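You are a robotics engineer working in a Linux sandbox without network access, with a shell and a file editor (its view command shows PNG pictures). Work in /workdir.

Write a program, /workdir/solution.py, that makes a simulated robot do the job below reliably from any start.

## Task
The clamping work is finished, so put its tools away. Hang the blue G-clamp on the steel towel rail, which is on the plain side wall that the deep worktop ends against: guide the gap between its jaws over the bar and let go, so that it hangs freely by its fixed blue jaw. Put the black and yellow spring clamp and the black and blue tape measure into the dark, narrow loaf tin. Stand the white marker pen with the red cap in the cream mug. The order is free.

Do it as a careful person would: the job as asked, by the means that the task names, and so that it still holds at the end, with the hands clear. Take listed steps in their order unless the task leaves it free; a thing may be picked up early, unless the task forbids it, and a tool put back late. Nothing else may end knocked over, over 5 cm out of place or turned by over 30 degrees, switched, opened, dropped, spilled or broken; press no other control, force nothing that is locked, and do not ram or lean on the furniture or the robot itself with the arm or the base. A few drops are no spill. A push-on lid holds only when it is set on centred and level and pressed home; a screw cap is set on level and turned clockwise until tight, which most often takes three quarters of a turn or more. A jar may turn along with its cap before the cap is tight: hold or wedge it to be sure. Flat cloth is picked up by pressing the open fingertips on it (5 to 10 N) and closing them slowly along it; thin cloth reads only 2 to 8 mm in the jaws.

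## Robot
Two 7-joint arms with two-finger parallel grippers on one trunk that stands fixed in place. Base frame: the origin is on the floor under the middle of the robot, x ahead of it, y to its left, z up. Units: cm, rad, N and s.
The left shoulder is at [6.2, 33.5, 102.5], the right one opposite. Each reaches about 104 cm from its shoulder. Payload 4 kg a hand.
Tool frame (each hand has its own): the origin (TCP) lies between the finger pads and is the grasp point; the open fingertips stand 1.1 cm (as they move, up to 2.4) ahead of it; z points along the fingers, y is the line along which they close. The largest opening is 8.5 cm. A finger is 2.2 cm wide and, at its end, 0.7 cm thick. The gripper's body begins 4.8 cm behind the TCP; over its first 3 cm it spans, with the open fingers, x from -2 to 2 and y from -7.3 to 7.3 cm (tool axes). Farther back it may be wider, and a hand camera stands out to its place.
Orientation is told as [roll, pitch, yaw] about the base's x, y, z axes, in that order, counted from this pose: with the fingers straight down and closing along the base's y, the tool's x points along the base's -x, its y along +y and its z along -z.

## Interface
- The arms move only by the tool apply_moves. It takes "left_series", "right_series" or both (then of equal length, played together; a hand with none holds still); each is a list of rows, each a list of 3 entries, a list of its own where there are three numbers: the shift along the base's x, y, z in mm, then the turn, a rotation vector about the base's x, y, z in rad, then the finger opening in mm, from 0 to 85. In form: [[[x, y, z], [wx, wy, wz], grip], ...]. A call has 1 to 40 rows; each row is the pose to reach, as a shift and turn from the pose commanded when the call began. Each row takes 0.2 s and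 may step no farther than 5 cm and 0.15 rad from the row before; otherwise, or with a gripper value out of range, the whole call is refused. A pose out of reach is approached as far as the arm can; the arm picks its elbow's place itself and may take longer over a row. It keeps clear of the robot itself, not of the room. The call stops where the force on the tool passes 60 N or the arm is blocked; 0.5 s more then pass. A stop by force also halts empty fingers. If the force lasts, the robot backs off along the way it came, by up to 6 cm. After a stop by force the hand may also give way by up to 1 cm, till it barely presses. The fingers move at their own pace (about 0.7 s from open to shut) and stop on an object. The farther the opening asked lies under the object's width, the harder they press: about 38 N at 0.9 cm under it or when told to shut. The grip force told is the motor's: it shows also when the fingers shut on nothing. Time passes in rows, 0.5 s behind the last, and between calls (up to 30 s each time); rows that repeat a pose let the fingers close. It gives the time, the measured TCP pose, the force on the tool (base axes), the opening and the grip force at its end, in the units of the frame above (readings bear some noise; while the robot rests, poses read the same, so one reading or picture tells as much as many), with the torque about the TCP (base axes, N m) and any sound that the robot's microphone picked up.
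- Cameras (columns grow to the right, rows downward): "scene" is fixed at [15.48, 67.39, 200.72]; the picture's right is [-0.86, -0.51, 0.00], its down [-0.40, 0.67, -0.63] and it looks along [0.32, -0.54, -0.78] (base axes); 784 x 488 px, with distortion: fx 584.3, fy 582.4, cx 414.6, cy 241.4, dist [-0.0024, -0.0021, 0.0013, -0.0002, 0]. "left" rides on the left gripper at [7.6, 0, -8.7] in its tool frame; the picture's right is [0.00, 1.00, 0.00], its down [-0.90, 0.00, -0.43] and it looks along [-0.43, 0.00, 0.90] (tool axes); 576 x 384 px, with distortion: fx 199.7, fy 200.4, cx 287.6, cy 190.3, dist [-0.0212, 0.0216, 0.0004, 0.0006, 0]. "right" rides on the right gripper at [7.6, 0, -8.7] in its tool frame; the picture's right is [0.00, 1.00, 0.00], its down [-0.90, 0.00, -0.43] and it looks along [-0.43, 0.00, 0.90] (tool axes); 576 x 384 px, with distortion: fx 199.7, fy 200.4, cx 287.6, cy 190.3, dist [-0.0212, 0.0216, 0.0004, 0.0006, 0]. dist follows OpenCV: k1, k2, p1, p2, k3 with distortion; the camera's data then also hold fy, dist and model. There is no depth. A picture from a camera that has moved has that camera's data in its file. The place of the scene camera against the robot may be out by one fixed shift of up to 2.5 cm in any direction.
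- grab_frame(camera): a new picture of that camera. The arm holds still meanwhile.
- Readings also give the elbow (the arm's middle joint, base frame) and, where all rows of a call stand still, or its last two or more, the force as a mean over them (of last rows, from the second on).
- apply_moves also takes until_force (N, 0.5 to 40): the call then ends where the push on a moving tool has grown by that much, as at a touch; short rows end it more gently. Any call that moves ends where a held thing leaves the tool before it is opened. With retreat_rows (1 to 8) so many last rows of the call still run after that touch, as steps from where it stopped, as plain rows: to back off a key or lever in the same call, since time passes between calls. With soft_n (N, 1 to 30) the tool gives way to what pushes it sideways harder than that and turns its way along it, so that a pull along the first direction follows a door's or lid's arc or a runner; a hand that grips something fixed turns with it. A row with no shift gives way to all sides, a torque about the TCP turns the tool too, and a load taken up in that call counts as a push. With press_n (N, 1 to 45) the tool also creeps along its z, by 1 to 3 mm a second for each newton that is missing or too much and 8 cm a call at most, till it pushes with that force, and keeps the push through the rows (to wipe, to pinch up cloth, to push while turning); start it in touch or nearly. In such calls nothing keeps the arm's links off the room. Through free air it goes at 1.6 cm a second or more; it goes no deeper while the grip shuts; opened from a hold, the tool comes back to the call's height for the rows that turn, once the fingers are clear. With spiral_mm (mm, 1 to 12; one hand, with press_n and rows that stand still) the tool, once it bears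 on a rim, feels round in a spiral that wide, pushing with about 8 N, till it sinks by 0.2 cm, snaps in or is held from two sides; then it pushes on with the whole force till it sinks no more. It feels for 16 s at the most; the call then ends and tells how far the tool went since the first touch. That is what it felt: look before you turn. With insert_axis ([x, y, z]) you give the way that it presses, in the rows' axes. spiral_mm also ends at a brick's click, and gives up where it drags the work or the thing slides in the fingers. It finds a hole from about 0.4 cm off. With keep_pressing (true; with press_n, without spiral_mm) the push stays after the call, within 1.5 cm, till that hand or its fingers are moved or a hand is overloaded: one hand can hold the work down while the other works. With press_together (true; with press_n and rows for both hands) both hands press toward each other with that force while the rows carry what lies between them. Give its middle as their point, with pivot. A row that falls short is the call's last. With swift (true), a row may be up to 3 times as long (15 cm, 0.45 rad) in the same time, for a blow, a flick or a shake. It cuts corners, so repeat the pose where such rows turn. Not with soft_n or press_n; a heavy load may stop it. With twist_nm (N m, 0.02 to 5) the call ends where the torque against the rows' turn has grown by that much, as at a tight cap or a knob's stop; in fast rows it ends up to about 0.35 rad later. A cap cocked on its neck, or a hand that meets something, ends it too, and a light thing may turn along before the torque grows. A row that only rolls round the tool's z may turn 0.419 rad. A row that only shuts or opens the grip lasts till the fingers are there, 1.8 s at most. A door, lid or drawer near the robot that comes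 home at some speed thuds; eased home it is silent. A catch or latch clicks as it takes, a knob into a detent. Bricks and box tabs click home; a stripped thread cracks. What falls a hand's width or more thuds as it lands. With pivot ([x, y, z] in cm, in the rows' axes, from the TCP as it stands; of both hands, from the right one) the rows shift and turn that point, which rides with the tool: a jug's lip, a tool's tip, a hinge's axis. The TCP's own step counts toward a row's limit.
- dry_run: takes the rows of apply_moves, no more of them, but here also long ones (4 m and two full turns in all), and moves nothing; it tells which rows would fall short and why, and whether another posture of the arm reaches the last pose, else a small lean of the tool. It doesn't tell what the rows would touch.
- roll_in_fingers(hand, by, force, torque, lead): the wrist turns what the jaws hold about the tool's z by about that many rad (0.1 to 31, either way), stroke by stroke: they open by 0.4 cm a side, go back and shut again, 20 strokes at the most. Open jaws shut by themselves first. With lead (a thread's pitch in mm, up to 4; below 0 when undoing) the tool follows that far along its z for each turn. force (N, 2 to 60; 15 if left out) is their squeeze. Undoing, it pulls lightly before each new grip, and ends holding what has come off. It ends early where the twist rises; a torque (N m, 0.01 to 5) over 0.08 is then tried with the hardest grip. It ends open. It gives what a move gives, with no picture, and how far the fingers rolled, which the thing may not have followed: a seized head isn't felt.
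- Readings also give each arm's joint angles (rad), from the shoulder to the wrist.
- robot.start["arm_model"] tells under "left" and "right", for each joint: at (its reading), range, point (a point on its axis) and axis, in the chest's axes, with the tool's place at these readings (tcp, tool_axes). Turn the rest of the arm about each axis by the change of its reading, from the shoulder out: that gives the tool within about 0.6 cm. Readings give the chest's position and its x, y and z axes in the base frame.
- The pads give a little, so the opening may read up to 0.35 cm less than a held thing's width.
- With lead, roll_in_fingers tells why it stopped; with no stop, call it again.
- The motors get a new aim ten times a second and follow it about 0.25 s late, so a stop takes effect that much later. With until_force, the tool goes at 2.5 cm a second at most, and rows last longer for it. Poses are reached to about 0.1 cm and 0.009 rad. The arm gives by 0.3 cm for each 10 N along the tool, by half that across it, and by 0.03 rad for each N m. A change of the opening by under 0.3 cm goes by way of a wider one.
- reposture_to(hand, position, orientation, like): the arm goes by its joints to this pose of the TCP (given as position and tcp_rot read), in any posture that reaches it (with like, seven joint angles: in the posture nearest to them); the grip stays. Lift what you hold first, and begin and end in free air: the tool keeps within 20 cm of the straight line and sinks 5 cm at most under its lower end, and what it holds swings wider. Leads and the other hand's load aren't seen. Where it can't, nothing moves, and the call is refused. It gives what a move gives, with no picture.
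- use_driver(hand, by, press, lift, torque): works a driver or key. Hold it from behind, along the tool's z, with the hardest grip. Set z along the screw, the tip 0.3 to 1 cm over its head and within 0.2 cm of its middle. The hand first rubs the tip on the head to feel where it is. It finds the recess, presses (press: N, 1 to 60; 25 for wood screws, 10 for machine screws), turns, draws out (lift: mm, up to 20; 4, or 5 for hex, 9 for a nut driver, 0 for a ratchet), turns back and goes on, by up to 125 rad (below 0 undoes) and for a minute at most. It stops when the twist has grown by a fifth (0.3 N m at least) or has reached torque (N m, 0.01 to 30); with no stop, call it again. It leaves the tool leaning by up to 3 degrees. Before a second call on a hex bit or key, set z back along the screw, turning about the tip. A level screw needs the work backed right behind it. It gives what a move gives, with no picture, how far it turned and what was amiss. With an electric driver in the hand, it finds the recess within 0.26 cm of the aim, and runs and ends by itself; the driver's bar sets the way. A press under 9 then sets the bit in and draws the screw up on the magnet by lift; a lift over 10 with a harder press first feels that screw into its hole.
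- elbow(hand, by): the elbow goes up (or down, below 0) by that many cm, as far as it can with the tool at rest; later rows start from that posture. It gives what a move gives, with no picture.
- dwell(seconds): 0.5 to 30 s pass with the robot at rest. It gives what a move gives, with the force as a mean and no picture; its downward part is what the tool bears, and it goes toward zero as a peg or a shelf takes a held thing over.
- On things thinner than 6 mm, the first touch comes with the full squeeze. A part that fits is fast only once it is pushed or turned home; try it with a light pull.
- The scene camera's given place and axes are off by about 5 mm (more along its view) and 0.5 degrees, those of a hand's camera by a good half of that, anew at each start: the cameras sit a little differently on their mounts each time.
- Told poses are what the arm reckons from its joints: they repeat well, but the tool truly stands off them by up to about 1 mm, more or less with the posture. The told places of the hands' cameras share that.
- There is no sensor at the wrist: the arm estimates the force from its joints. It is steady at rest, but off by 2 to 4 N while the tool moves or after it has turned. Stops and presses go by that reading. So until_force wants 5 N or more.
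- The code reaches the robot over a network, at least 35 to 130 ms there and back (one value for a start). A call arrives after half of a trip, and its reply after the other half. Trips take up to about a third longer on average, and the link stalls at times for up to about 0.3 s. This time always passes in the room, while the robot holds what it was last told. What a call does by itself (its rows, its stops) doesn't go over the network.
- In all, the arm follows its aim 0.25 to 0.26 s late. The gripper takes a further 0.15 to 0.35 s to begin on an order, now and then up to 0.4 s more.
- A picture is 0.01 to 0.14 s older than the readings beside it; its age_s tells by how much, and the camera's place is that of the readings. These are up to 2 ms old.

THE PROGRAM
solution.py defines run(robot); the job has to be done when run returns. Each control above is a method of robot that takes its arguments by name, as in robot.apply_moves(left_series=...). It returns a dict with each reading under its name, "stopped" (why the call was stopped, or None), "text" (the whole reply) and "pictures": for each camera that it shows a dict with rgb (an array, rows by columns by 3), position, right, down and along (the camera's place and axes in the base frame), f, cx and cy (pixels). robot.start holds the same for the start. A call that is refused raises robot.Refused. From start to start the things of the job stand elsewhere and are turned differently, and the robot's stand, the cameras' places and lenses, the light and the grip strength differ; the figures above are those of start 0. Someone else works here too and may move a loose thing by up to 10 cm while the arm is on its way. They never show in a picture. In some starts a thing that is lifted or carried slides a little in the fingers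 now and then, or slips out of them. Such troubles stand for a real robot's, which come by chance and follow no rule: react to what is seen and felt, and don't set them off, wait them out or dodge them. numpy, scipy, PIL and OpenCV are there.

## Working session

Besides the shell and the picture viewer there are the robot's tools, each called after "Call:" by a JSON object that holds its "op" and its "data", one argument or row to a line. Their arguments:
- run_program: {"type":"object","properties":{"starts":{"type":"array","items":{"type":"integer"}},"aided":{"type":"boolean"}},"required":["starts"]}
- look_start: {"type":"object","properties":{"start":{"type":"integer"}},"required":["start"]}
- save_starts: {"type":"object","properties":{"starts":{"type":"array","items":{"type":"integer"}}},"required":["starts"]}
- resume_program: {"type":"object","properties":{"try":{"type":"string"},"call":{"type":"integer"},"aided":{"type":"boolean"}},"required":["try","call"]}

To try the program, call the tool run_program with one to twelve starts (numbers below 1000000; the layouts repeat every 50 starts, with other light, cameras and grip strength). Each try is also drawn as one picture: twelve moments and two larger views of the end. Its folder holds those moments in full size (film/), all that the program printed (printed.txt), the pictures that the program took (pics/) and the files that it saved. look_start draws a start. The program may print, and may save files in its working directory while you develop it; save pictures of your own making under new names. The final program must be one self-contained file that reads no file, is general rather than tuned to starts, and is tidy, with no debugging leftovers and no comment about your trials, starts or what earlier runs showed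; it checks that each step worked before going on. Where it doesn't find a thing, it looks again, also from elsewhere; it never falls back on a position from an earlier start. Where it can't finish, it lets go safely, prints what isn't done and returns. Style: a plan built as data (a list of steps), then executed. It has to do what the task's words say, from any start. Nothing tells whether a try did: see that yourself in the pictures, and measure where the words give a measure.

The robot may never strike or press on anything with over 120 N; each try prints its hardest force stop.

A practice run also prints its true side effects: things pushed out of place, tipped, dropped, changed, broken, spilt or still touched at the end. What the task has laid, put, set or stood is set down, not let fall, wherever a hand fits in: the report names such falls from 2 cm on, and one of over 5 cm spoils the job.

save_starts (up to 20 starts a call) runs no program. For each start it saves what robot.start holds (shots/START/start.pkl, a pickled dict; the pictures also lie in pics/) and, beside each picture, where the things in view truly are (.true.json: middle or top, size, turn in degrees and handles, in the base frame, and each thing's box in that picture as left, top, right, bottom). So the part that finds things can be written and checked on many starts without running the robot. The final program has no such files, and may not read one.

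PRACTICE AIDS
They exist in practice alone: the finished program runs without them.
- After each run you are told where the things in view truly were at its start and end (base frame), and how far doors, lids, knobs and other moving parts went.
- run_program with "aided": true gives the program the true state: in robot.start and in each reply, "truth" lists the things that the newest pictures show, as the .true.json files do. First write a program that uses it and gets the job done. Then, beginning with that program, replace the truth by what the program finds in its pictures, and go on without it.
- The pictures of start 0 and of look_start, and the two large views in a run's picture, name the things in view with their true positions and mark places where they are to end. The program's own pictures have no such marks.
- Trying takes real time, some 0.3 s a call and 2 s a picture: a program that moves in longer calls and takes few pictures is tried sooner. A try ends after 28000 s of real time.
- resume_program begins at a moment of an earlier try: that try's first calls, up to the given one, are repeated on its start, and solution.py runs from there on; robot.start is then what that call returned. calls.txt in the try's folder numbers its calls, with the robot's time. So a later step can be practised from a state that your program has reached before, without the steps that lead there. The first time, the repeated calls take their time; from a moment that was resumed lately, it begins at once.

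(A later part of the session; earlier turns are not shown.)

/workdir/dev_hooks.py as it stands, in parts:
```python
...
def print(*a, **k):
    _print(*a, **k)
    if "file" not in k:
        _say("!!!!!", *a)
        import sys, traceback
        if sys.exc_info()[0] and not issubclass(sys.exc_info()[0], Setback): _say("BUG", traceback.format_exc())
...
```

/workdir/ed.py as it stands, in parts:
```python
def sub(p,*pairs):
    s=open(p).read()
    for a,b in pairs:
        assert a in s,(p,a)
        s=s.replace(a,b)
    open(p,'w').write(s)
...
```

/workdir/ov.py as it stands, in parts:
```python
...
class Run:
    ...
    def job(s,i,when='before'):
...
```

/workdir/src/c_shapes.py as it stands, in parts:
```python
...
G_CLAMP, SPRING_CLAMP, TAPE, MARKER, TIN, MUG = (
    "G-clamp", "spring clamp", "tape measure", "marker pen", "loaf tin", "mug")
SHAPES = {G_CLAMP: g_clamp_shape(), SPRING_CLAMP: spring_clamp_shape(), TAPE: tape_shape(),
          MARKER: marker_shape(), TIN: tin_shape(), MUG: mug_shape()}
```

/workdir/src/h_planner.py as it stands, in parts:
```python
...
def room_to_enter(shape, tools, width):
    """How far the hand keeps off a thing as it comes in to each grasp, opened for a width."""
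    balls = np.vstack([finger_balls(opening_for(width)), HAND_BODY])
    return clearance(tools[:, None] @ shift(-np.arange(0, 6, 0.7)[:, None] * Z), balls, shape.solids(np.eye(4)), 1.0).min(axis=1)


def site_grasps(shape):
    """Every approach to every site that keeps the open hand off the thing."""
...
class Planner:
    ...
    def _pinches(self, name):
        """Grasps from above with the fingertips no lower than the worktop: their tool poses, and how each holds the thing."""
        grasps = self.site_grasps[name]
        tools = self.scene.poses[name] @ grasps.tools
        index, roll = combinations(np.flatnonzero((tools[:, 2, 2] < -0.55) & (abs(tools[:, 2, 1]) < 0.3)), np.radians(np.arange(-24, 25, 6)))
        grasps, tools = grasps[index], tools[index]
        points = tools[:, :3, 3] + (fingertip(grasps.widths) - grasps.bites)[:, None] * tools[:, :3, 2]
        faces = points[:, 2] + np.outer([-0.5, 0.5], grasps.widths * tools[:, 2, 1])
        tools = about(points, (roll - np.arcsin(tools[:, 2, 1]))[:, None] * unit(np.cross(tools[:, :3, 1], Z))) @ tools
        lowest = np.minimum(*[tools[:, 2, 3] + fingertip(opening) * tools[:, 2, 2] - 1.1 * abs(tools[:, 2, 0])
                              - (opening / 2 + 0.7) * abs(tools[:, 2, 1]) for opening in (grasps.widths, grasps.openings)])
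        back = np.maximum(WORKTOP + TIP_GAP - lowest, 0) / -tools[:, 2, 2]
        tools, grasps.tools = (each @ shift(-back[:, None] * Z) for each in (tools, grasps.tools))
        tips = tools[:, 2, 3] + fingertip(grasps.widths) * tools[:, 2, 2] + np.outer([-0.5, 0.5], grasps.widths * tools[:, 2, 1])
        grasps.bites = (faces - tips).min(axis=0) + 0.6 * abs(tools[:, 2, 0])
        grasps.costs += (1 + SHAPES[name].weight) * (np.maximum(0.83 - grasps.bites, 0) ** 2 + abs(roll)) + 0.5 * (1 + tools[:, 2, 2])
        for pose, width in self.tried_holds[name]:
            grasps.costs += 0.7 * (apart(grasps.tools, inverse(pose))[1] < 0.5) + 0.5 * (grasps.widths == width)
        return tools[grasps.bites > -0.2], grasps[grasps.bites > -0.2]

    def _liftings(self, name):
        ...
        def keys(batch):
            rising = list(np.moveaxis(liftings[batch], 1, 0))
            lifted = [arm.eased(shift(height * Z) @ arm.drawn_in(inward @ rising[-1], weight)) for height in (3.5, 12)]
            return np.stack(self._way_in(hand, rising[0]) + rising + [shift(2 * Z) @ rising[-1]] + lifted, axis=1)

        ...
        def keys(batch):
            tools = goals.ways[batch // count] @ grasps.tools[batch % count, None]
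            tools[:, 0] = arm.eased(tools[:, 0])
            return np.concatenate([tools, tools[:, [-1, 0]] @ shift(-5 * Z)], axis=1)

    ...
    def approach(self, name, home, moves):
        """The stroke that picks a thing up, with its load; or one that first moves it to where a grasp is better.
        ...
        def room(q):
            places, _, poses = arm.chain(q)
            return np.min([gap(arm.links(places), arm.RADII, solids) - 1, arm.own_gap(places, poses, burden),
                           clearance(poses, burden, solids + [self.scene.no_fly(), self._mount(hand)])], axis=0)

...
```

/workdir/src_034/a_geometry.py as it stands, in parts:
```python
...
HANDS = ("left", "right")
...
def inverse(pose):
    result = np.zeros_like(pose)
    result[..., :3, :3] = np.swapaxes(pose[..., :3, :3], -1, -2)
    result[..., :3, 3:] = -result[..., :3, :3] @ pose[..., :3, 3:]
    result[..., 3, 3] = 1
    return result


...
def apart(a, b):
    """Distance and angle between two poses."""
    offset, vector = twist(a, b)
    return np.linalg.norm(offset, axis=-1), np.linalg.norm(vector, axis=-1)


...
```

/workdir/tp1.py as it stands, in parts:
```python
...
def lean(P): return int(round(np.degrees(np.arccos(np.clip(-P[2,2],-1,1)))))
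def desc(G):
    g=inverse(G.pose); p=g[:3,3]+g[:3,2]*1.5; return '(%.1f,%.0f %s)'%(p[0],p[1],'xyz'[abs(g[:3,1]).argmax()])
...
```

```bash
cd /workdir && cat ov.py tp1.py g40.sh tr.sh; cat dev_hooks.py
```

```text
from lib import *
import os
class Run:
    def __init__(s,r):
        s.dir=sorted(glob.glob(f'/workdir/runs/{r}') or glob.glob(f'/workdir/runs/{r}*'))[-1]; s.recs=pickle.load(open(s.dir+'/recs.pkl','rb')); s.start=pickle.load(open(s.dir+'/start.pkl','rb'))
        fs=sorted(f for f in os.listdir(s.dir+'/pics') if f.endswith('png') and not f.startswith('000'))
        fs.sort(key=lambda f:int(f.split('_')[0]))
        calls=[l.split() for l in open(s.dir+'/calls.txt')]
        by={}
        for f in fs: by.setdefault(int(f.split('_')[0]),[]).append(f)
        s.files=[]; k=0; keys=sorted(by)
        for rec in s.recs:
            while not (len(by[keys[k]])==1 and rec['camera'] in by[keys[k]][0] and s._near(by[keys[k]][0],rec)): k+=1
            s.files.append(s.dir+'/pics/'+by[keys[k]][0]); k+=1
    def _near(s,f,rec):
        if rec['camera']=='scene': return True
        c=json.load(open(s.dir+'/pics/'+f[:-4]+'.json')); return np.linalg.norm((toolpose(rec['before']['readings'],rec['camera'])@CAMERA_IN_TOOL)[:3,3]-c['position'])<1.5
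    def data(s,i):
        c=pic(s.files[i])
        return c
    def job(s,i,when='before'):
        st=s.recs[i][when]; me=s
        class R:
            Refused=RuntimeError; start=s.start; idx=i
            def grab_frame(r,camera): return {'pictures':{camera:me.data(r.idx)}}
        j=Job(R()); j.rig.readings.update(st['readings']); j.scene.poses=dict(st['poses']); j.scene.last_seen=dict(st['poses']); j.scene.taken_from=dict(st['poses']); j.scene.homes=dict(st['homes']); j.rig.scene_shift=st['shift']
        if st['rail'] is not None: j.scene.set_rail(st['rail'])
        j.rig.loads={h:Load(n,P.copy(),st.get('bites',{}).get(h,0.8)) for h,(n,P) in st['loads'].items()}
        for h,l in j.rig.loads.items(): j.scene.taken_from.setdefault(l.name,None)
        return j
    def picture(s,j,i):
        j.rig.robot.idx=i; p=j.rig.look(s.recs[i]['camera'],**s.recs[i]['options']); p.tag=str(i); return p
    def draw(s,i,extra=(),k=1,plain=False):
        rec=s.recs[i]; c=s.data(i); items=[]
        if rec['camera']=='scene': c['position']=c['position']+rec['before']['shift']
        nxt=i
        while nxt+1<len(s.recs) and s.recs[nxt+1]['before']['readings']['time_s']==rec['before']['readings']['time_s'] and s.recs[nxt+1]['camera']!=rec['camera'] and nxt==i: nxt+=1
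        for st,col in ((rec['before'],(0,0,255)),(s.recs[nxt].get('after',rec['before']),(0,255,0))):
            if plain: break
            items+=[(n,P,col) for n,P in st['poses'].items()]
            items+=[(n,toolpose(rec['before']['readings'],h)@P,col) for h,(n,P) in st['loads'].items() if h in rec['before']['loads']]
        im=overlay(c,items+list(extra),k)
        R=rec.get('after',rec['before'])['rail']
        if R is not None and not plain:
            W=carry(R,RAIL_LINE); W=W[(W-c['position'])@c['along']>2]
            for u,v in np.clip(proj(c,W),-999,2999): cv2.circle(im,(int(u*k),int(v*k)),2,(0,255,255),-1)
        cv2.putText(im,'%d%s'%(i,rec['camera'][0]),(4,18),0,.6,(255,255,255),2); return cv2.resize(im,(576*k,384*k))
def sheet(ims,cols=3,out='view/o.png'):
    ims=list(ims); ims+=[0*ims[0]]*(-len(ims)%cols); cv2.imwrite(out,np.vstack([np.hstack(ims[i:i+cols]) for i in range(0,len(ims),cols)]))
if __name__=='__main__':
    r=Run(sys.argv[1]); ids=list(map(int,sys.argv[2:])); sheet([r.draw(i) for i in ids],3 if len(ids)>4 else 2)
from lib import *
import warnings; warnings.simplefilter("ignore")
class Fake:
    Refused=RuntimeError
    def __init__(s,d): s.start=d
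def setq(rig,h,q,w=None):
    P=rig.arms[h].chain(q)[2]; rig.readings[h+'_joint angles']=q; rig.readings[h+'_position']=P[:3,3]
    rig.readings[h+'_tcp_rot']=Rotation.from_matrix((P@FINGERS_DOWN)[:3,:3]).as_euler('xyz')
    if w is not None: rig.readings[h+'_gripper_width']=w
def lean(P): return int(round(np.degrees(np.arccos(np.clip(-P[2,2],-1,1)))))
def desc(G):
    g=inverse(G.pose); p=g[:3,3]+g[:3,2]*1.5; return '(%.1f,%.0f %s)'%(p[0],p[1],'xyz'[abs(g[:3,1]).argmax()])
def trial(s,jit=0,seed=0,only=None):
    d,T=load(s); rig=Rig(Fake(d)); sc=Scene(); rng=np.random.default_rng(seed)
    sc.poses={n:true_pose(n,T) for n in SHAPES if true_pose(n,T) is not None}
    if MUG not in sc.poses: sc.poses[MUG]=sc.poses[TIN]@shift(-25,-8,0) if (sc.poses[TIN]@shift(-25,0,0))[1,3]>sc.poses[TIN][1,3] else sc.poses[TIN]@shift(25,8,0)
    for n in (only or []):
        if jit: a=rng.uniform(0,7); sc.poses[n]=shift(sc.poses[n][:3,3]+jit*np.array([np.cos(a),np.sin(a),0]))@turn(Z,rng.uniform(0,7))@shift(-sc.poses[n][:3,3])@sc.poses[n]
    sc.taken_from=dict(sc.poses); sc.last_seen=dict(sc.poses); sc.set_rail(true_pose('towel rail',T)); pl=Planner(rig,sc); out=[]; notes=[]
    def go(st):
        o=other(st.hand)
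        r=pl.route(st.hand,st.posture)
        if r is None: raise Setback('route')
        if st.hand in rig.loads and rig.loads[st.hand].name==G_CLAMP:
            W=np.concatenate([np.linspace(a,b,15) for a,b in zip(r,r[1:])]); P=rig.arms[st.hand].chain(W)[2]@rig.loads[st.hand].pose
            N=EASY_SQUEEZE*np.sqrt(pl._present_grasp(st.hand).strain(SHAPES[G_CLAMP],P)); off=sc.exposure(P)>.5; D=-rig.arms[st.hand].chain(W)[2][:,2,2]; notes.append('N%d/%d,d%.1f,M%.1f'%(N.max(),N[off].max(initial=0),D[off].max(initial=0),np.sqrt(rig.arms[st.hand].overload(*rig.arms[st.hand].chain(W)[:2],7.).max())))
        setq(rig,st.hand,st.posture); return len(r)-2
    for h in HANDS: go(pl.parked[h])
    for n,home in ((G_CLAMP,RAIL),(SPRING_CLAMP,TIN),(TAPE,TIN),(MARKER,MUG)):
        if only and n not in only: continue
        t0=time.time(); txt=n[:2]+':'
        if only==[G_CLAMP]: [sc.poses.pop(m,None) for m in (SPRING_CLAMP,TAPE,MARKER)]
        try:
            k=0; st,G=pl.approach(n,home,k)
            while G is None:
                M=st.keys[-2]@inverse(st.keys[2]); M[2,3]=0; k+=1
                txt+='%s%s(w%.1f l%d c%.1f %dcm %ddeg) '%('DRAG' if st.width<0 else 'TURN',st.hand[0],st.width,lean(st.keys[2]),st.cost,apart(M@sc.poses[n],sc.poses[n])[0],np.degrees(yaw_of(M))); sc.poses[n]=M@sc.poses[n]
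                if k>5: raise Setback('loop')
                st,G=pl.approach(n,home,k)
            h=st.hand; v=go(st)
            txt+='%s%s l%d r%d c%.1f'%(h[0].upper(),desc(G),lean(st.keys[2]),np.degrees(abs(np.arcsin(st.keys[2][2,1]))),st.cost)+(' rear%d'%np.degrees(apart(st.keys[2],st.keys[6])[1]+.01)).replace(' rear0','')
            q=st.posture
            for K in st.keys: q=rig.arms[h].follow(q,K,8)[0]
            rig.loads[h]=G; txt+=' b%.2f'%G.bite; setq(rig,h,q,st.width); del sc.poses[n]
            for k in range(3):
                st=pl.place(h,home); lim=st.cost if st else np.inf
                ho=pl.handover(h,home,lim,k==1) if lim>HANDOVER_COST+1.5 and k<2 else None
                if not ho: break
                v+=go(ho[0]); setq(rig,other(h),rig.joints(other(h)),ho[1].opening); v+=go(ho[1]); del rig.loads[h]; setq(rig,h,rig.arms[h].follow(ho[0].posture,ho[0].keys[1])[0]); g=h; h=other(h)
                rig.loads[h]=ho[2]; setq(rig,h,rig.arms[h].follow(ho[1].posture,ho[1].keys[1])[0],ho[1].width); v+=go(pl.parked[g]); txt+=' >%s%s e%.1f'%(h[0].upper(),desc(ho[2]),sc.exposure(ho[1].keys[1]@ho[2].pose))+'(%d,%d)'%tuple((inverse(sc.bench)@ho[1].keys[1]@ho[2].pose)[[0,2],3])
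            if st is None: raise Setback('no place')
            v+=go(st); P=st.keys[3]@rig.loads[h].pose; sc.poses[n]=P; sc.homes[n]=home; del rig.loads[h]
            txt+=' put l%d c%.1f'%(lean(st.keys[3]),st.cost)+(' z%.1f'%(P[2,3]-90) if home==TIN else ' sk%d'%np.degrees(wrap(yaw_of(inverse(sc.rail)@P@turn(Z,np.pi/2))-np.pi/2)) if home==RAIL else '')
            if home==TIN: sc.poses[n]=flat(P[0,3],P[1,3],yaw_of(P),90.4)@SHAPES[n].rests[0]
            v+=go(pl.parked[h]); txt+=' v%d'%v
        except Setback as e: txt+=' FAIL '+str(e); rig.loads.clear(); [setq(rig,h,pl.parked[h].posture) for h in HANDS]
        out.append(txt+' %.0fs'%(time.time()-t0))
    print(s,*out,' '.join(notes),sep=' | ',flush=True)
if __name__=='__main__':
    only=[n for n in SHAPES if n[:2] in os.environ.get('ONLY','')]
    for s in map(int,sys.argv[1:]): trial(s,only=only,jit=float(os.environ.get('JIT',0)),seed=s+100*int(os.environ.get('SEED',0)))
export OMP_NUM_THREADS=1 OPENBLAS_NUM_THREADS=1; (python tp1.py $(seq 0 2 39) > /tmp/a.txt 2>&1 & python tp1.py $(seq 1 2 39) > /tmp/b.txt 2>&1; wait); sort -n -s /tmp/a.txt /tmp/b.txt
#!/bin/bash
# tr.sh run [from] [to]
grep -v "viewpoint\|  spot\| look #\|scan #" $( [ -d runs/$1 ] && echo runs/$1 || echo runs/$1*)/trace.txt | awk -v a=${2:-0} -v b=${3:-9999} '$1>=a && $1<=b' | cut -c1-200 | awk '/repost/{n++; last=$0; next} {if(n){print last, "x" n; n=0} print}' | sed 's/  */ /g; s/apply_/mv/'


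# ===== development hooks (not part of the final program) =====
import pickle as _pickle, time as _time, functools as _ft
np.set_printoptions(precision=2, suppress=True, linewidth=200)
_D = dict(n=0, log=open("trace.txt", "w"), recs=[], job=None)
def _say(*a):
    t = _D["job"].rig.readings.get("time_s", 0) if _D["job"] else 0
    print("%6.1f" % t, "%3d" % _time.process_time(), *a, file=_D["log"], flush=True)
def _ps(P):
    return "None" if P is None else "(%.1f %.1f %.1f y%d)" % (*P[:3, 3], np.degrees(yaw_of(P)))
def _ss(s):
    return "%s m%.2f v%.2f o%.2f" % (_ps(s.pose), s.match, s.visible, s.outline)
def _hook(cls, name, after=None, before=None):
    f = getattr(cls, name)
    @_ft.wraps(f)
    def g(self, *a, **k):
        if before: before(self, *a, **k)
        r = f(self, *a, **k)
        try:
            if after: after(self, r, *a, **k)
        except Exception as e: _say("hook error", name, repr(e))
        return r
    setattr(cls, name, g)
def _state(job):
    return dict(poses=dict(job.scene.poses), homes=dict(job.scene.homes), rail=job.scene.rail, shift=job.rig.scene_shift.copy(),
                loads={h: (l.name, l.pose.copy()) for h, l in job.rig.loads.items()}, bites={h: l.bite for h, l in job.rig.loads.items()},
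                readings={k: v for k, v in job.rig.readings.items() if k not in ("pictures", "arm_model", "text")})
def _dump():
    _pickle.dump(_D["recs"], open("recs.pkl", "wb"))
def _looked(rig, picture, camera, **k):
    if _D["recs"]: _D["recs"][-1]["after"] = _state(_D["job"])
    picture.tag = "#%d%s" % (len(_D["recs"]), camera[0])
    _D["recs"].append(dict(camera=camera, before=_state(_D["job"]), options=k, truth=_D.get("truth")))
    _say("look", picture.tag, picture.eye.round(0)); _dump()
class _Spy:
    def __init__(s, robot): s._r = robot
    def __getattr__(s, n): return getattr(s._r, n)
    def reposture_to(s, **k):
        try: return s._r.reposture_to(**k)
        except s._r.Refused:
            rig = _D["job"].rig; _say("REFUSED", k["hand"], "from", rig.joints(k["hand"]).tolist(), "to", np.round(k["like"], 2).tolist(), "other", rig.joints(other(k["hand"])).tolist()); raise
    def dwell(s, **k):
        _say("   dwell after:", (_D["job"].rig.readings.get("stopped") or "")[:200]); return s._r.dwell(**k)
    def grab_frame(s, **k):
        r = s._r.grab_frame(**k); _D["truth"] = r.get("truth"); return r
_hook(Job, "__init__", before=lambda s, robot: None, after=lambda s, r, robot: (_D.update(job=s), _pickle.dump({k: v for k, v in robot.start.items() if k != "pictures"}, open("start.pkl", "wb"))))
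_hook(Rig, "look", _looked)
def _called(rig, r, control, **k):
    h = k.get("hand") or ("left" if "left_series" in k else "right")
    _say("  ", control[:6], h[0], _ps(rig.tool(h)), "w%.2f/%d" % (rig.opening(h), rig.readings[h + "_gripper_force"]), "F", rig.force(h).round(0), (rig.readings.get("stopped") or "")[:90],
         rig.readings.get("sound") or rig.readings.get("sounds") or "")
_hook(Rig, "_call", _called)
_hook(Eyes, "spot", lambda e, r, name, p, *a: _say("   spot", p.tag, name, _ss(r), "d%.2f" % (displacement(SHAPES[name], e.scene.poses[name], r.pose))))
_hook(Eyes, "scan", lambda e, r, p, pl: _say("   scan", p.tag, *[n[:2] + _ps(P) for n, P in e.scene.poses.items()]))
_hook(Eyes, "confirm", lambda e, r, name, ps, t: _say("   confirm", *[p.tag for p in ps], name, r))
def _hold(G):
    g = inverse(G); return "at%s z%s y%s" % ((g[:3, 3] + 1.5 * g[:3, 2]).round(1), g[:3, 2].round(2), g[:3, 1].round(2))
_hook(Eyes, "fit_load", lambda e, r, h, ps: _say("   fit_load", *[p.tag for p in ps], "d%.2f" % displacement(SHAPES[e.rig.loads[h].name], _D["was"], e.rig.loads[h].pose), _hold(e.rig.loads[h].pose)), before=lambda e, h, ps: _D.update(was=e.rig.loads[h].pose))
_hook(Eyes, "add_rail_view", lambda e, r, p, afresh: _say("   rail", p.tag, r, _ps(e.scene.rail), max(_D.pop("sups", [[0]]), key=sum)))
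_hook(Eyes, "at_home", lambda e, r, n, h, p: _say("   at_home", p.tag, n, r, _ps(e.scene.poses.get(n)), _D.get("judged")))
_hook(Patch, "judge", lambda s, r, pose: _D.update(judged=_ss(r)))
_fr = fit_rail
def fit_rail(views, pose):
    r = _fr(views, pose); _D.setdefault("sups", []).append(np.round(r[1], 2)); return r
def _st(s):
    return "None" if not s else "%s c%.1f lean%d w%.1f" % (s.hand, s.cost, np.degrees(np.arccos(np.clip(-s.keys[min(3, len(s.keys) - 1)][2, 2], -1, 1))), s.width)
_hook(Planner, "pick", lambda p, r, n, *a: _say("   best grasp", n, _st(r[0])))
_hook(Planner, "approach", lambda p, r, n, *a: _say("PICK", n, _st(r[0]), _hold(r[1].pose), 'bite%.2f' % r[1].bite) if r[1] else
      _say("TURN" if r[0].width > 0 else "DRAG", n, _st(r[0]), "from", _ps(p.scene.poses[n]), "to", _ps(r[0].keys[-2] @ inverse(r[0].keys[2]) @ p.scene.poses[n]), "tip", (inverse(p.scene.poses[n]) @ r[0].keys[2] @ shift(0, 0, fingertip(0)))[:3, 3].round(1)))
_hook(Planner, "place", lambda p, r, h, home, *a: _say("PLACE", home, _st(r), _ps(r.keys[3] @ p.rig.loads[h].pose) if r else ""))
_hook(Planner, "handover", lambda p, r, *a, **k: _say("HANDOVER", _hold(r[2].pose) if r else None))
_hook(Planner, "viewpoint", lambda p, r, h, *a, **k: _say("   viewpoint", h, _st(r)))
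_hook(Job, "carry_out", before=lambda j, step: _say("=====", step.title), after=lambda j, r, step: _say("=====", r))
_print = print
def print(*a, **k):
    _print(*a, **k)
    if "file" not in k:
        _say("!!!!!", *a)
        import sys, traceback
        if sys.exc_info()[0] and not issubclass(sys.exc_info()[0], Setback): _say("BUG", traceback.format_exc())
_run = run
def run(robot):
    try:
        _run(_Spy(robot))
    finally:
        if _D["recs"]: _D["recs"][-1]["after"] = _state(_D["job"])
        _dump()
        _print("sim time %.0f" % _D["job"].rig.readings["time_s"], "pictures", len(_D["recs"]))
```

```bash
cd /workdir && cat src/c_shapes.py; sed -n 255,290p src/h_planner.py
```

```text
# ------------------------------------------------------ the things' shapes

@dataclass
class Part:
    """A convex piece of a thing, with the names of the telling colours that it shows."""
    colour: str
    corners: np.ndarray
    box: Box


def rod(colour, start, end, width, height=None):
    """A straight piece: round if no height is given, else a bar with blunt edges."""
    start, end = np.array(start, float), np.array(end, float)
    along = unit(end - start)
    across = unit(np.cross(Z, along)) if abs(along[2]) < 0.99 else Y
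    pose = shift((start + end) / 2)
    pose[:3, :3] = np.stack([along, across, np.cross(along, across)], axis=1)
    half = np.array([np.linalg.norm(end - start), width, height or width]) / 2
    angles = np.linspace(0, 2 * np.pi, 16 if width > 4 else 8, endpoint=False) + np.pi / 8
    ring = np.stack([np.cos(angles), np.sin(angles)], axis=1)
    ring = ring / np.abs(ring).max(axis=1, keepdims=True) if height or width <= 4 else ring
    corners = np.vstack([np.c_[np.full(len(ring), side), ring] for side in (-1, 1)]) * half
    return Part(colour, carry(pose, corners), Box(pose, half, round=height is None))


def rods(colour, line, width, height):
    """Bars along a polyline in the plane z = 0, lapping a little so that bends stay closed."""
    line = np.c_[line, np.zeros(len(line))]
    return [rod(colour, a - 0.2 * unit(b - a), b + 0.2 * unit(b - a), width, height) for a, b in zip(line, line[1:])]


def block(colour, corners):
    corners = np.array(corners, float)
    low, high = corners.min(axis=0), corners.max(axis=0)
    return Part(colour, corners, Box(shift((low + high) / 2), (high - low) / 2))


@dataclass
class Site:
    """Where a thing can be pinched; bite is how far the fingertips should reach past the point."""
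    point: tuple
    closing: tuple
    width: float
    bite: float
    cost: float = 0.0


@dataclass
class Shape:
    """A thing's parts, the colour to seek it by, the attitudes it can rest in and its pinch sites."""
    parts: list
    key: str
    rests: list
    sites: list = field(default_factory=list)
    walls: list = field(default_factory=list)
    weight: float = 1.0
    balance: tuple = (0, 0, 0)
    symmetric: bool = False

    def __post_init__(self):
        self.corners = np.vstack([part.corners for part in self.parts])
        self.spans = np.cumsum([0] + [len(part.corners) for part in self.parts])
        self.middles = np.array([part.box.pose[:3, 3] for part in self.parts])
        self.colours = sorted({colour for part in self.parts for colour in part.colour.split()})
        self.paints = [[float(colour in part.colour.split()) for colour in self.colours] for part in self.parts]
        self.centre = (self.corners.min(axis=0) + self.corners.max(axis=0)) / 2
        self.radius = np.linalg.norm(self.corners - self.centre, axis=1).max()
        points = np.vstack([self.corners, self.middles] + [(part.corners + middle) / 2 for part, middle in zip(self.parts, self.middles)])
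        spread = np.unique(np.round(points / 2.2), axis=0, return_index=True)[1]
        self.balls = np.c_[points[spread], np.full(len(spread), 0.8)]

    def solids(self, pose):
        return [box.at(pose) for box in self.walls or [part.box for part in self.parts]]


def displacement(shape, start, end):
    """How far the farthest-moved corner of a thing goes between two poses."""
    ends = [end, end @ turn(Z, np.pi)] if shape.symmetric else [end]
    return min(np.linalg.norm(carry(each, shape.corners) - carry(start, shape.corners), axis=1).max() for each in ends)


def g_clamp_shape():
    """x runs from the screw's handle to the fixed jaw, y from the jaws to the spine."""
    line = [(-3.6, -1.2), (-3.6, 1.1), (-2.85, 3.0), (-0.95, 3.75), (6.2, 3.75), (8.1, 3.0), (8.85, 1.1), (8.85, -2.0)]
    parts = rods("blue", line, 2.2, 1.5) + [
        rod("blue", (7.6, -2.3, 0), (8.7, -2.3, 0), 2.2), rod("blue", (-4.8, -2.3, 0), (-2.5, -2.3, 0), 2.4),
        rod("steel", (-9.7, -2.3, 0), (-4.8, -2.3, 0), 1.2), rod("steel", (-2.5, -2.3, 0), (1.9, -2.3, 0), 1.2),
        rod("steel", (1.9, -2.3, 0), (2.8, -2.3, 0), 2.2), rod("steel", (-9.1, -5.0, 0), (-9.1, 1.0, 0), 0.6)]
    across_all = [Site((x, 0.98, 0), Y, 7.7, 1.8) for x in (-0.7, -0.2, 0.4)]
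    on_spine = [Site((x, 3.75, 0), Y, 2.2, 1.5, 1.5) for x in (1.1, 2.4, 3.6, 4.6)]
    sites = across_all + on_spine + [Site((-3.6, 0.1, 0), X, 2.3, 1.5, 1.5)]
    return Shape(parts, "blue", [shift(0, 0, 1.05) @ turn(X, roll) for roll in (-0.1, np.pi + 0.1)], sites, weight=7.0, balance=(1.0, 0.5, 0))


def spring_clamp_shape():
    """x runs from the handles to the jaws."""
    parts = [rod("yellow", (5.5, 0, 0), (7.55, 0, 0), 1.45, 2.0), rod("", (0.6, 0, -1.1), (0.6, 0, 1.1), 1.4)]
    for side in (-1, 1):
        parts += rods("dark", np.array([(-3.4, 3.0), (0, 2.2), (4.2, 2.0), (6.0, 1.2)]) * [1, side], 1.45, 1.9)
        parts += [rod("yellow", (-7.7, 3.9 * side, 0), (-3.1, 3.6 * side, 0), 1.15, 2.1),
                  rod("dark", (-6.3, 3.35 * side, 0), (-3.4, 2.7 * side, 0), 0.7, 1.7)]
    sites = [Site((x, side * y, 0), unit((0.23 * side, 1, 0)), 1.5, 1.1, cost)
             for side in (-1, 1) for x, y, cost in ((-2.1, 2.7, 0.0), (-5.2, 3.5, 3.5))]
    return Shape(parts, "yellow", [shift(0, 0, 1.25)], sites + [Site((1, 0, 0), Y, 5.95, 1.1, 0.3)])


def tape_shape():
    """It stands on its flat side; y is the axis of its spool."""
    arc = np.linspace(0, np.pi, 9)
    outline = list(zip(3.3 * np.cos(arc) - 0.1, 3.2 * np.sin(arc) + 0.1)) + [(-3.4, -3.2), (3.3, -3.2)]
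    parts = [block("dark", [(x, y, z) for x, z in outline for y in (-1.5, 1.5)]),
             rod("blue", (-0.2, -1.7, 0.1), (-0.2, -1.5, 0.1), 5.2), rod("blue", (-0.2, 1.5, 0.1), (-0.2, 1.7, 0.1), 5.2),
             rod("blue", (1.3, 0, 3.2), (2.6, 0, 2.4), 1.5, 0.6),
             rod("", (-2.1, -1.8, 0.1), (1.7, -1.8, 0.1), 0.1, 2.3), rod("", (-1.2, 1.9, 0.4), (0.8, 1.9, 0.4), 0.1, 4.4)]
    lying = [shift(0, 0, 1.7) @ turn(X, side * np.pi / 2) for side in (-1, 1)]
    sites = [Site((0, 0, 0.8), Y, 3.5, 1.7), Site((0, 0, 1.8), Y, 3.5, 1.5, 0.8),
             Site((0, 0, -0.8), X, 7.1, 1.2, 1.8), Site((0, 0, 0), Z, 6.7, 1.2, 1.2)]
    return Shape(parts, "blue", [shift(0, 0, 3.3)] + lying, sites, weight=2.0)


def marker_shape():
    """x runs from the foot to the cap."""
    parts = [rod("red", (1.9, 0, 0), (6.6, 0, 0), 1.7), rod("red red-dot", (-6.75, 0, 0), (-6.1, 0, 0), 1.4)]
    parts += [rod("white", (x, 0, 0), (x + 2.6, 0, 0), 1.6) for x in (-6.1, -3.5, -0.9)]
    sites = [Site((x, 0, 0), Y, 1.8, 1.0, cost) for x, cost in ((4.6, 0.0), (3.6, 0.1), (-4.6, 0.2))]
    return Shape(parts, "red", [shift(0, 0, 0.9)], sites, weight=0.3)


def tin_shape():
    """x runs along the tin; the origin is on the worktop."""
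    def outline(x, y, z):
        return [(sx * (x - a), sy * (y - b), z) for sx in (-1, 1) for sy in (-1, 1) for a, b in ((0, 1), (0.3, 0.3), (1, 0))]

    parts = [block("dark", outline(10.7, 4.8, 0) + outline(12.35, 6.4, 6.9)), block("dark hollow", outline(11.6, 5.65, 7))]
    walls = [Box(shift(0, 0, -0.8), (11, 5, 0.2))]
    for yaw, out, half in ((0, 11.6, 6.4), (1, 5.65, 12.35), (2, 11.6, 6.4), (3, 5.65, 12.35)):
        side = turn(Z, yaw * np.pi / 2)
        walls += [Box(side @ shift(out - 0.4, 0, 3.5) @ turn(Y, 0.16), (0.15, half, 3.5)),
                  Box(side @ shift(out + 0.38, 0, 6.7), (0.38, half, 0.3))]
    return Shape(parts, "dark", [np.eye(4)], walls=walls, symmetric=True)


def mug_shape():
    """x points to the handle; the origin is on the worktop."""
    handle = [(3.8, 0, 8.0), (6.3, 0, 7.9), (7.2, 0, 6.2), (6.3, 0, 3.6), (3.8, 0, 2.4)]
    parts = [rod("cream", (0, 0, 0.2), (0, 0, 9.5), 7.8), rod("cream shaded", (0, 0, 9.4), (0, 0, 9.5), 6.8)]
    return Shape(parts + [rod("cream", a, b, 1.4, 0.9) for a, b in zip(handle, handle[1:])], "cream", [np.eye(4)])


G_CLAMP, SPRING_CLAMP, TAPE, MARKER, TIN, MUG = (
    "G-clamp", "spring clamp", "tape measure", "marker pen", "loaf tin", "mug")
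SHAPES = {G_CLAMP: g_clamp_shape(), SPRING_CLAMP: spring_clamp_shape(), TAPE: tape_shape(),
          MARKER: marker_shape(), TIN: tin_shape(), MUG: mug_shape()}
        useful = (rear == 0) | (holds.strain(shape, pose)[index] > 1.2)
        tools, holds, rear = tools[index[useful]], holds[index[useful]], rear[useful]
        pads = tools[:, :3, 3] + tools[:, :3, 2]
        axes = unit(np.cross(Z, carry(pose, np.array([shape.balance]))[0] - pads))
        motions = np.stack([about(pads, share * rear[:, None] * axes) for share in np.linspace(0, 1, 5)], axis=1)
        sunk = WORKTOP - carry(motions @ pose, shape.corners[::3])[..., 2].min(axis=-1)
        strain = holds.strain(shape, motions[:, -1] @ pose)
        holds.costs += strain + 2 * np.maximum(strain - 1.2, 0) + 0.8 * rear + 0.13 * shape.weight ** 2 * ramp(holds.bites, 0.75, 0.62)
        return shift((sunk - sunk[:, :1])[..., None] * Z) @ motions @ tools[:, None], holds

    def _pick_options(self, hand, name, liftings, holds):
        """Strokes that pinch a thing and lift it away from the edge. The worktop shares the weight at first."""
        arm, weight, inward = self.rig.arms[hand], SHAPES[name].weight, shift(self.scene.inward(name))

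        def keys(batch):
            rising = list(np.moveaxis(liftings[batch], 1, 0))
            lifted = [arm.eased(shift(height * Z) @ arm.drawn_in(inward @ rising[-1], weight)) for height in (3.5, 12)]
            return np.stack(self._way_in(hand, rising[0]) + rising + [shift(2 * Z) @ rising[-1]] + lifted, axis=1)

        return Options(self._if_reached(hand, liftings, holds.costs), holds.widths, weight / 2, keys)

    def above(self, hand, tools):
        return self.rig.arms[hand].eased(shift(12 * Z) @ tools)

    def _way_in(self, hand, tools):
        return [self.above(hand, tools), tools @ shift(-5 * Z)]

    def _if_reached(self, hand, series, costs):
        """The costs, made infinite where a series of tool poses leaves the arm's reach."""
        arm = self.rig.arms[hand]
        return np.where(arm.slack(arm.wrists(series)).min(axis=-1) > 1.2, costs, np.inf)

    def _risk(self, name, grasps, poses):
        """Cost of the chance that a thing turns in the fingers, or slides out where it would fall badly."""
        strain = grasps.strain(SHAPES[name], poses)
        return strain + self.scene.exposure(poses) * (3 * strain + 1.3 * grasps.pull(SHAPES[name], poses))
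```

```bash
cd /workdir && python - <<'E'
from ed import *
sub('src/h_planner.py',
("""        grasps = self.site_grasps[name]
        tools = self.scene.poses[name] @ grasps.tools
        index, roll""","""        pose, shape, grasps = self.scene.poses[name], SHAPES[name], self.site_grasps[name]
        tools = pose @ grasps.tools
        index, roll"""),
("""        grasps.costs += (1 + SHAPES[name].weight) * (np.maximum(0.83 - grasps.bites, 0) ** 2 + abs(roll)) + 0.5 * (1 + tools[:, 2, 2])
        for pose, width in self.tried_holds[name]:
            grasps.costs += 0.7 * (apart(grasps.tools, inverse(pose))[1] < 0.5) + 0.5 * (grasps.widths == width)
        return tools[grasps.bites > -0.2], grasps[grasps.bites > -0.2]
""","""        room = np.zeros(len(tools))
        for width in np.unique(grasps.widths):
            room[grasps.widths == width] = room_to_enter(shape, inverse(pose) @ tools[grasps.widths == width], width)
        grasps.costs += (1 + shape.weight) * np.maximum(0.83 - grasps.bites, 0) ** 2 + 0.5 * (1 + tools[:, 2, 2])
        grasps.costs += (1 + shape.weight + 6 * np.maximum(0.8 - room, 0)) * abs(roll)
        for held, width in self.tried_holds[name]:
            grasps.costs += 0.7 * (apart(grasps.tools, inverse(held))[1] < 0.5) + 0.5 * (grasps.widths == width)
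        useful = (grasps.bites > -0.2) & (room > 0.2)
        return tools[useful], grasps[useful]
"""))
E
./build.sh; cat lib.py | head -40; grep -n "PICK\|!!!" runs/034_start218/trace.txt runs/034_start216/trace.txt | cut -c1-220; grep -n "look #1[0-9]" runs/034_start218/trace.txt | head -12
```

```text
2478 solution.py
import glob,time,sys
for f in sorted(glob.glob('/workdir/src/*.py')): exec(compile(open(f).read(),f,'exec'))
from dev import *
from mont import mont
np.set_printoptions(precision=2,suppress=True,linewidth=200)
def toolpose(d,h):
    P=shift(d[h+'_position']); P[:3,:3]=Rotation.from_euler('xyz',d[h+'_tcp_rot']).as_matrix(); return P@FINGERS_DOWN
def arms_of(d): return {h:Arm(d['arm_model'][h],np.array(d['chest position'])) for h in HANDS}
def balls_of(d,arms): return np.vstack([np.vstack([arms[h].balls(np.array(d[h+'_joint angles'])),carry_balls(toolpose(d,h),hand_outline(d[h+'_gripper_width']))]) for h in HANDS])
def overlay(c,items,k=2,cover=None):
    c=dict(c); c.update(f=c['f']*k,fy=c['fy']*k,cx=c['cx']*k+(k-1)/2,cy=c['cy']*k+(k-1)/2); im=cv2.resize(c['rgb'][...,::-1],None,fx=k,fy=k,interpolation=cv2.INTER_CUBIC)
    for n,P,col in items:
        S=SHAPES[n]; L=np.zeros(im.shape[:2],np.uint8); W=carry(P,S.corners)
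        if ((W-c['position'])@c['along']).min()<1: continue
        uv=np.clip(proj(c,W),-5000,5000); dep=np.linalg.norm(carry(P,S.middles)-c['position'],axis=1)
        for i in np.argsort(-dep):
            cl=S.parts[i].colour
            cv2.fillConvexPoly(L,cv2.convexHull((uv[S.spans[i]:S.spans[i+1]]*16).astype(np.int32)),1+S.colours.index(cl.split()[-1]) if cl else 9,shift=4)
        im[cv2.morphologyEx(L,cv2.MORPH_GRADIENT,np.ones((2,2)))>0]=col
    if cover is not None:
        L=cv2.resize((cover<900).astype(np.uint8),im.shape[1::-1],interpolation=0); im[cv2.morphologyEx(L,cv2.MORPH_GRADIENT,np.ones((2,2)))>0]=(255,0,255)
    return im
def perr(n,P,Q):
    a=np.degrees(apart(P,Q)[1])
    if SHAPES[n].symmetric: a=min(a,180-a)
    return P[:2,3]-Q[:2,3],a
runs/034_start218/trace.txt:72:  81.5  41 PICK spring clamp left c4.9 lean12 w1.5 at[-2.1 -2.7 -0.1] z[ 0.2   0.05 -0.98] y[ 0.22 -0.97  0.  ] bite1.20
runs/034_start218/trace.txt:135: 174.0  89 PICK tape measure left c5.0 lean24 w3.5 at[ 0.   0.  -0.1] z[ 0.  0. -1.] y[-0.  1.  0.] bite0.84
runs/034_start218/trace.txt:152: 224.9  92 !!!!! put the tape measure into the loaf tin: the left hand met something 2.7 cm before its aim
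runs/034_start218/trace.txt:156: 228.7 122 PICK tape measure left c5.9 lean24 w3.5 at[ 0.   0.  -0.1] z[ 0.  0. -1.] y[-0.  1.  0.] bite0.84
runs/034_start218/trace.txt:169: 268.8 124 !!!!! put the tape measure into the loaf tin: the left hand met something 2.6 cm before its aim
runs/034_start218/trace.txt:173: 272.5 169 !!!!! put the tape measure into the loaf tin: zero-size array to reduction operation minimum which has no identity
runs/034_start218/trace.txt:209: 305.2 216 !!!!! put the tape measure into the loaf tin: zero-size array to reduction operation minimum which has no identity
runs/034_start218/trace.txt:245: 337.5 260 !!!!! put the tape measure into the loaf tin: zero-size array to reduction operation minimum which has no identity
runs/034_start218/trace.txt:275: 337.5 262 PICK marker pen left c1.3 lean24 w1.8 at[4.8 0.  0.4] z[-0.41 -0.   -0.91] y[-0.  1.  0.] bite0.75
runs/034_start218/trace.txt:364: 494.1 299 PICK G-clamp right c9.0 lean34 w2.3 at[-3.6  0.3  0.3] z[ 0.   -0.41 -0.91] y[-1. -0.  0.] bite0.77
runs/034_start218/trace.txt:452: 678.4 362 PICK tape measure left c3.5 lean36 w3.5 at[0.5 0.  0.1] z[ 0.59  0.   -0.81] y[-0.  1.  0.] bite1.73
runs/034_start218/trace.txt:467: 696.8 374 PICK tape measure left c3.4 lean36 w3.5 at[0.5 0.  0.1] z[ 0.59  0.   -0.81] y[-0.  1.  0.] bite1.73
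runs/034_start218/trace.txt:482: 714.5 385 PICK tape measure left c3.5 lean36 w3.5 at[0.5 0.  0.1] z[ 0.59  0.   -0.81] y[-0.  1.  0.] bite1.73
runs/034_start218/trace.txt:549: 810.5 399 !!!!! All the tools are put away.
runs/034_start216/trace.txt:82: 123.5 194 PICK spring clamp left c4.7 lean24 w1.5 at[-2.1  2.7  0. ] z[ 0.4  -0.09 -0.91] y[0.22 0.97 0.  ] bite1.10
runs/034_start216/trace.txt:119: 190.8 209 !!!!! put the spring clamp into the loaf tin: the loaf tin is no longer where it was
runs/034_start216/trace.txt:165: 242.5 219 !!!!! put the spring clamp into the loaf tin: the left hand met something 2.3 cm before its aim
runs/034_start216/trace.txt:244: 308.0 240 PICK tape measure left c4.7 lean24 w3.5 at[ 0.   0.  -0.1] z[ 0.  0. -1.] y[ 0. -1.  0.] bite0.84
runs/034_start216/trace.txt:259: 333.6 242 !!!!! put the tape measure into the loaf tin: the left hand met something 2.5 cm before its aim
runs/034_start216/trace.txt:263: 337.4 256 PICK tape measure left c4.9 lean6 w3.5 at[ 0.   0.  -0.1] z[ 0.  0. -1.] y[-0.  1.  0.] bite1.51
runs/034_start216/trace.txt:320: 420.3 266 PICK marker pen left c1.3 lean12 w1.8 at[4.6 0.  0.2] z[-0.21 -0.   -0.98] y[-0.  1.  0.] bite0.85
runs/034_start216/trace.txt:409: 541.1 300 PICK G-clamp left c10.7 lean26 w2.3 at[-3.6  0.1  0.2] z[ 0.   -0.21 -0.98] y[-1. -0.  0.] bite0.88
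runs/034_start216/trace.txt:480: 658.7 313 !!!!! All the tools are put away.
92: 115.4  44 look #10l [ 50.  38. 115.]
105: 149.0  56 look #11l [ 41.  59. 116.]
106: 149.0  56 look #12r [ 36.  30. 119.]
116: 163.6  58 look #13l [ 40.  59. 103.]
117: 163.6  58 look #14r [ 36.  30. 119.]
126: 174.0  59 look #15l [ 51.  56. 125.]
140: 214.9  89 look #16l [ 27.  57. 115.]
148: 221.9  91 look #17l [ 25.  55. 107.]
157: 228.7 122 look #18l [ 27.  57. 115.]
165: 265.8 124 look #19l [ 25.  55. 107.]
```

```bash
cd /workdir && grep -n "look #" runs/034_start216/trace.txt | awk '$1+0>215 && $1+0<260' ; cat > t_a.py <<'E'
from ov import *
import warnings; warnings.simplefilter("ignore")
from tp1 import lean,desc
for run,i in (('034_start218',15),('034_start216',int(sys.argv[1]))):
    r=Run(run); j=r.job(i,'after'); 
    for h in HANDS: pass
    print(run,{n:P[:3,3].round(1) for n,P in j.scene.poses.items()}, j.scene.homes)
    for k in range(3):
        t=time.time(); st,G=j.planner.approach(TAPE,TIN,k)
        print(st.hand,'c%.1f'%st.cost,'w',st.width,'lean',lean(st.keys[2]),'roll %.0f'%np.degrees(np.arcsin(st.keys[2][2,1])),G and (desc(G),G.bite),'%.0fs'%(time.time()-t))
        if G: break
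        M=st.keys[-2]@inverse(st.keys[2]); M[2,3]=0; j.scene.poses[TAPE]=M@j.scene.poses[TAPE]; print(j.scene.poses[TAPE][:3,3])
E
python t_a.py 27
```

```text
216: 285.0 230 look #25r [ 36.  17. 110.]
225: 297.4 232 look #26l [ 74.  37. 104.]
226: 297.4 232 look #27r [ 36.  17. 110.]
235: 308.0 233 look #28l [ 74.  24. 129.]
248: 323.5 240 look #29l [ 56.  37. 115.]
255: 330.4 241 look #30l [ 53.  38. 107.]
034_start218 {'G-clamp': array([66.5, 26.6, 91. ]), 'mug': array([31.1, 66.1, 90. ]), 'tape measure': array([34.5, 53.5, 93.3]), 'loaf tin': array([48.8, 55.4, 90. ]), 'marker pen': array([17.8, 79.9, 90.9]), 'spring clamp': array([47.5, 58.1, 91.6])} {'spring clamp': 'loaf tin'}
left c3.5 w 3.5 lean 0 roll 0 ('(0.0,0 y)', np.float64(1.4999999999984936)) 2s
034_start216 {'G-clamp': array([65.6, -5.2, 91. ]), 'mug': array([69.3, 47.3, 90. ]), 'tape measure': array([59.2, 29.2, 93.3]), 'loaf tin': array([73.8, 24. , 90. ]), 'marker pen': array([60.2, 63. , 90.9]), 'spring clamp': array([73.2, 26.4, 93.6])} {'spring clamp': 'loaf tin'}
left c5.3 w 3.5 lean 6 roll 6 ('(0.0,0 y)', np.float64(1.3088580323330916)) 15s
```

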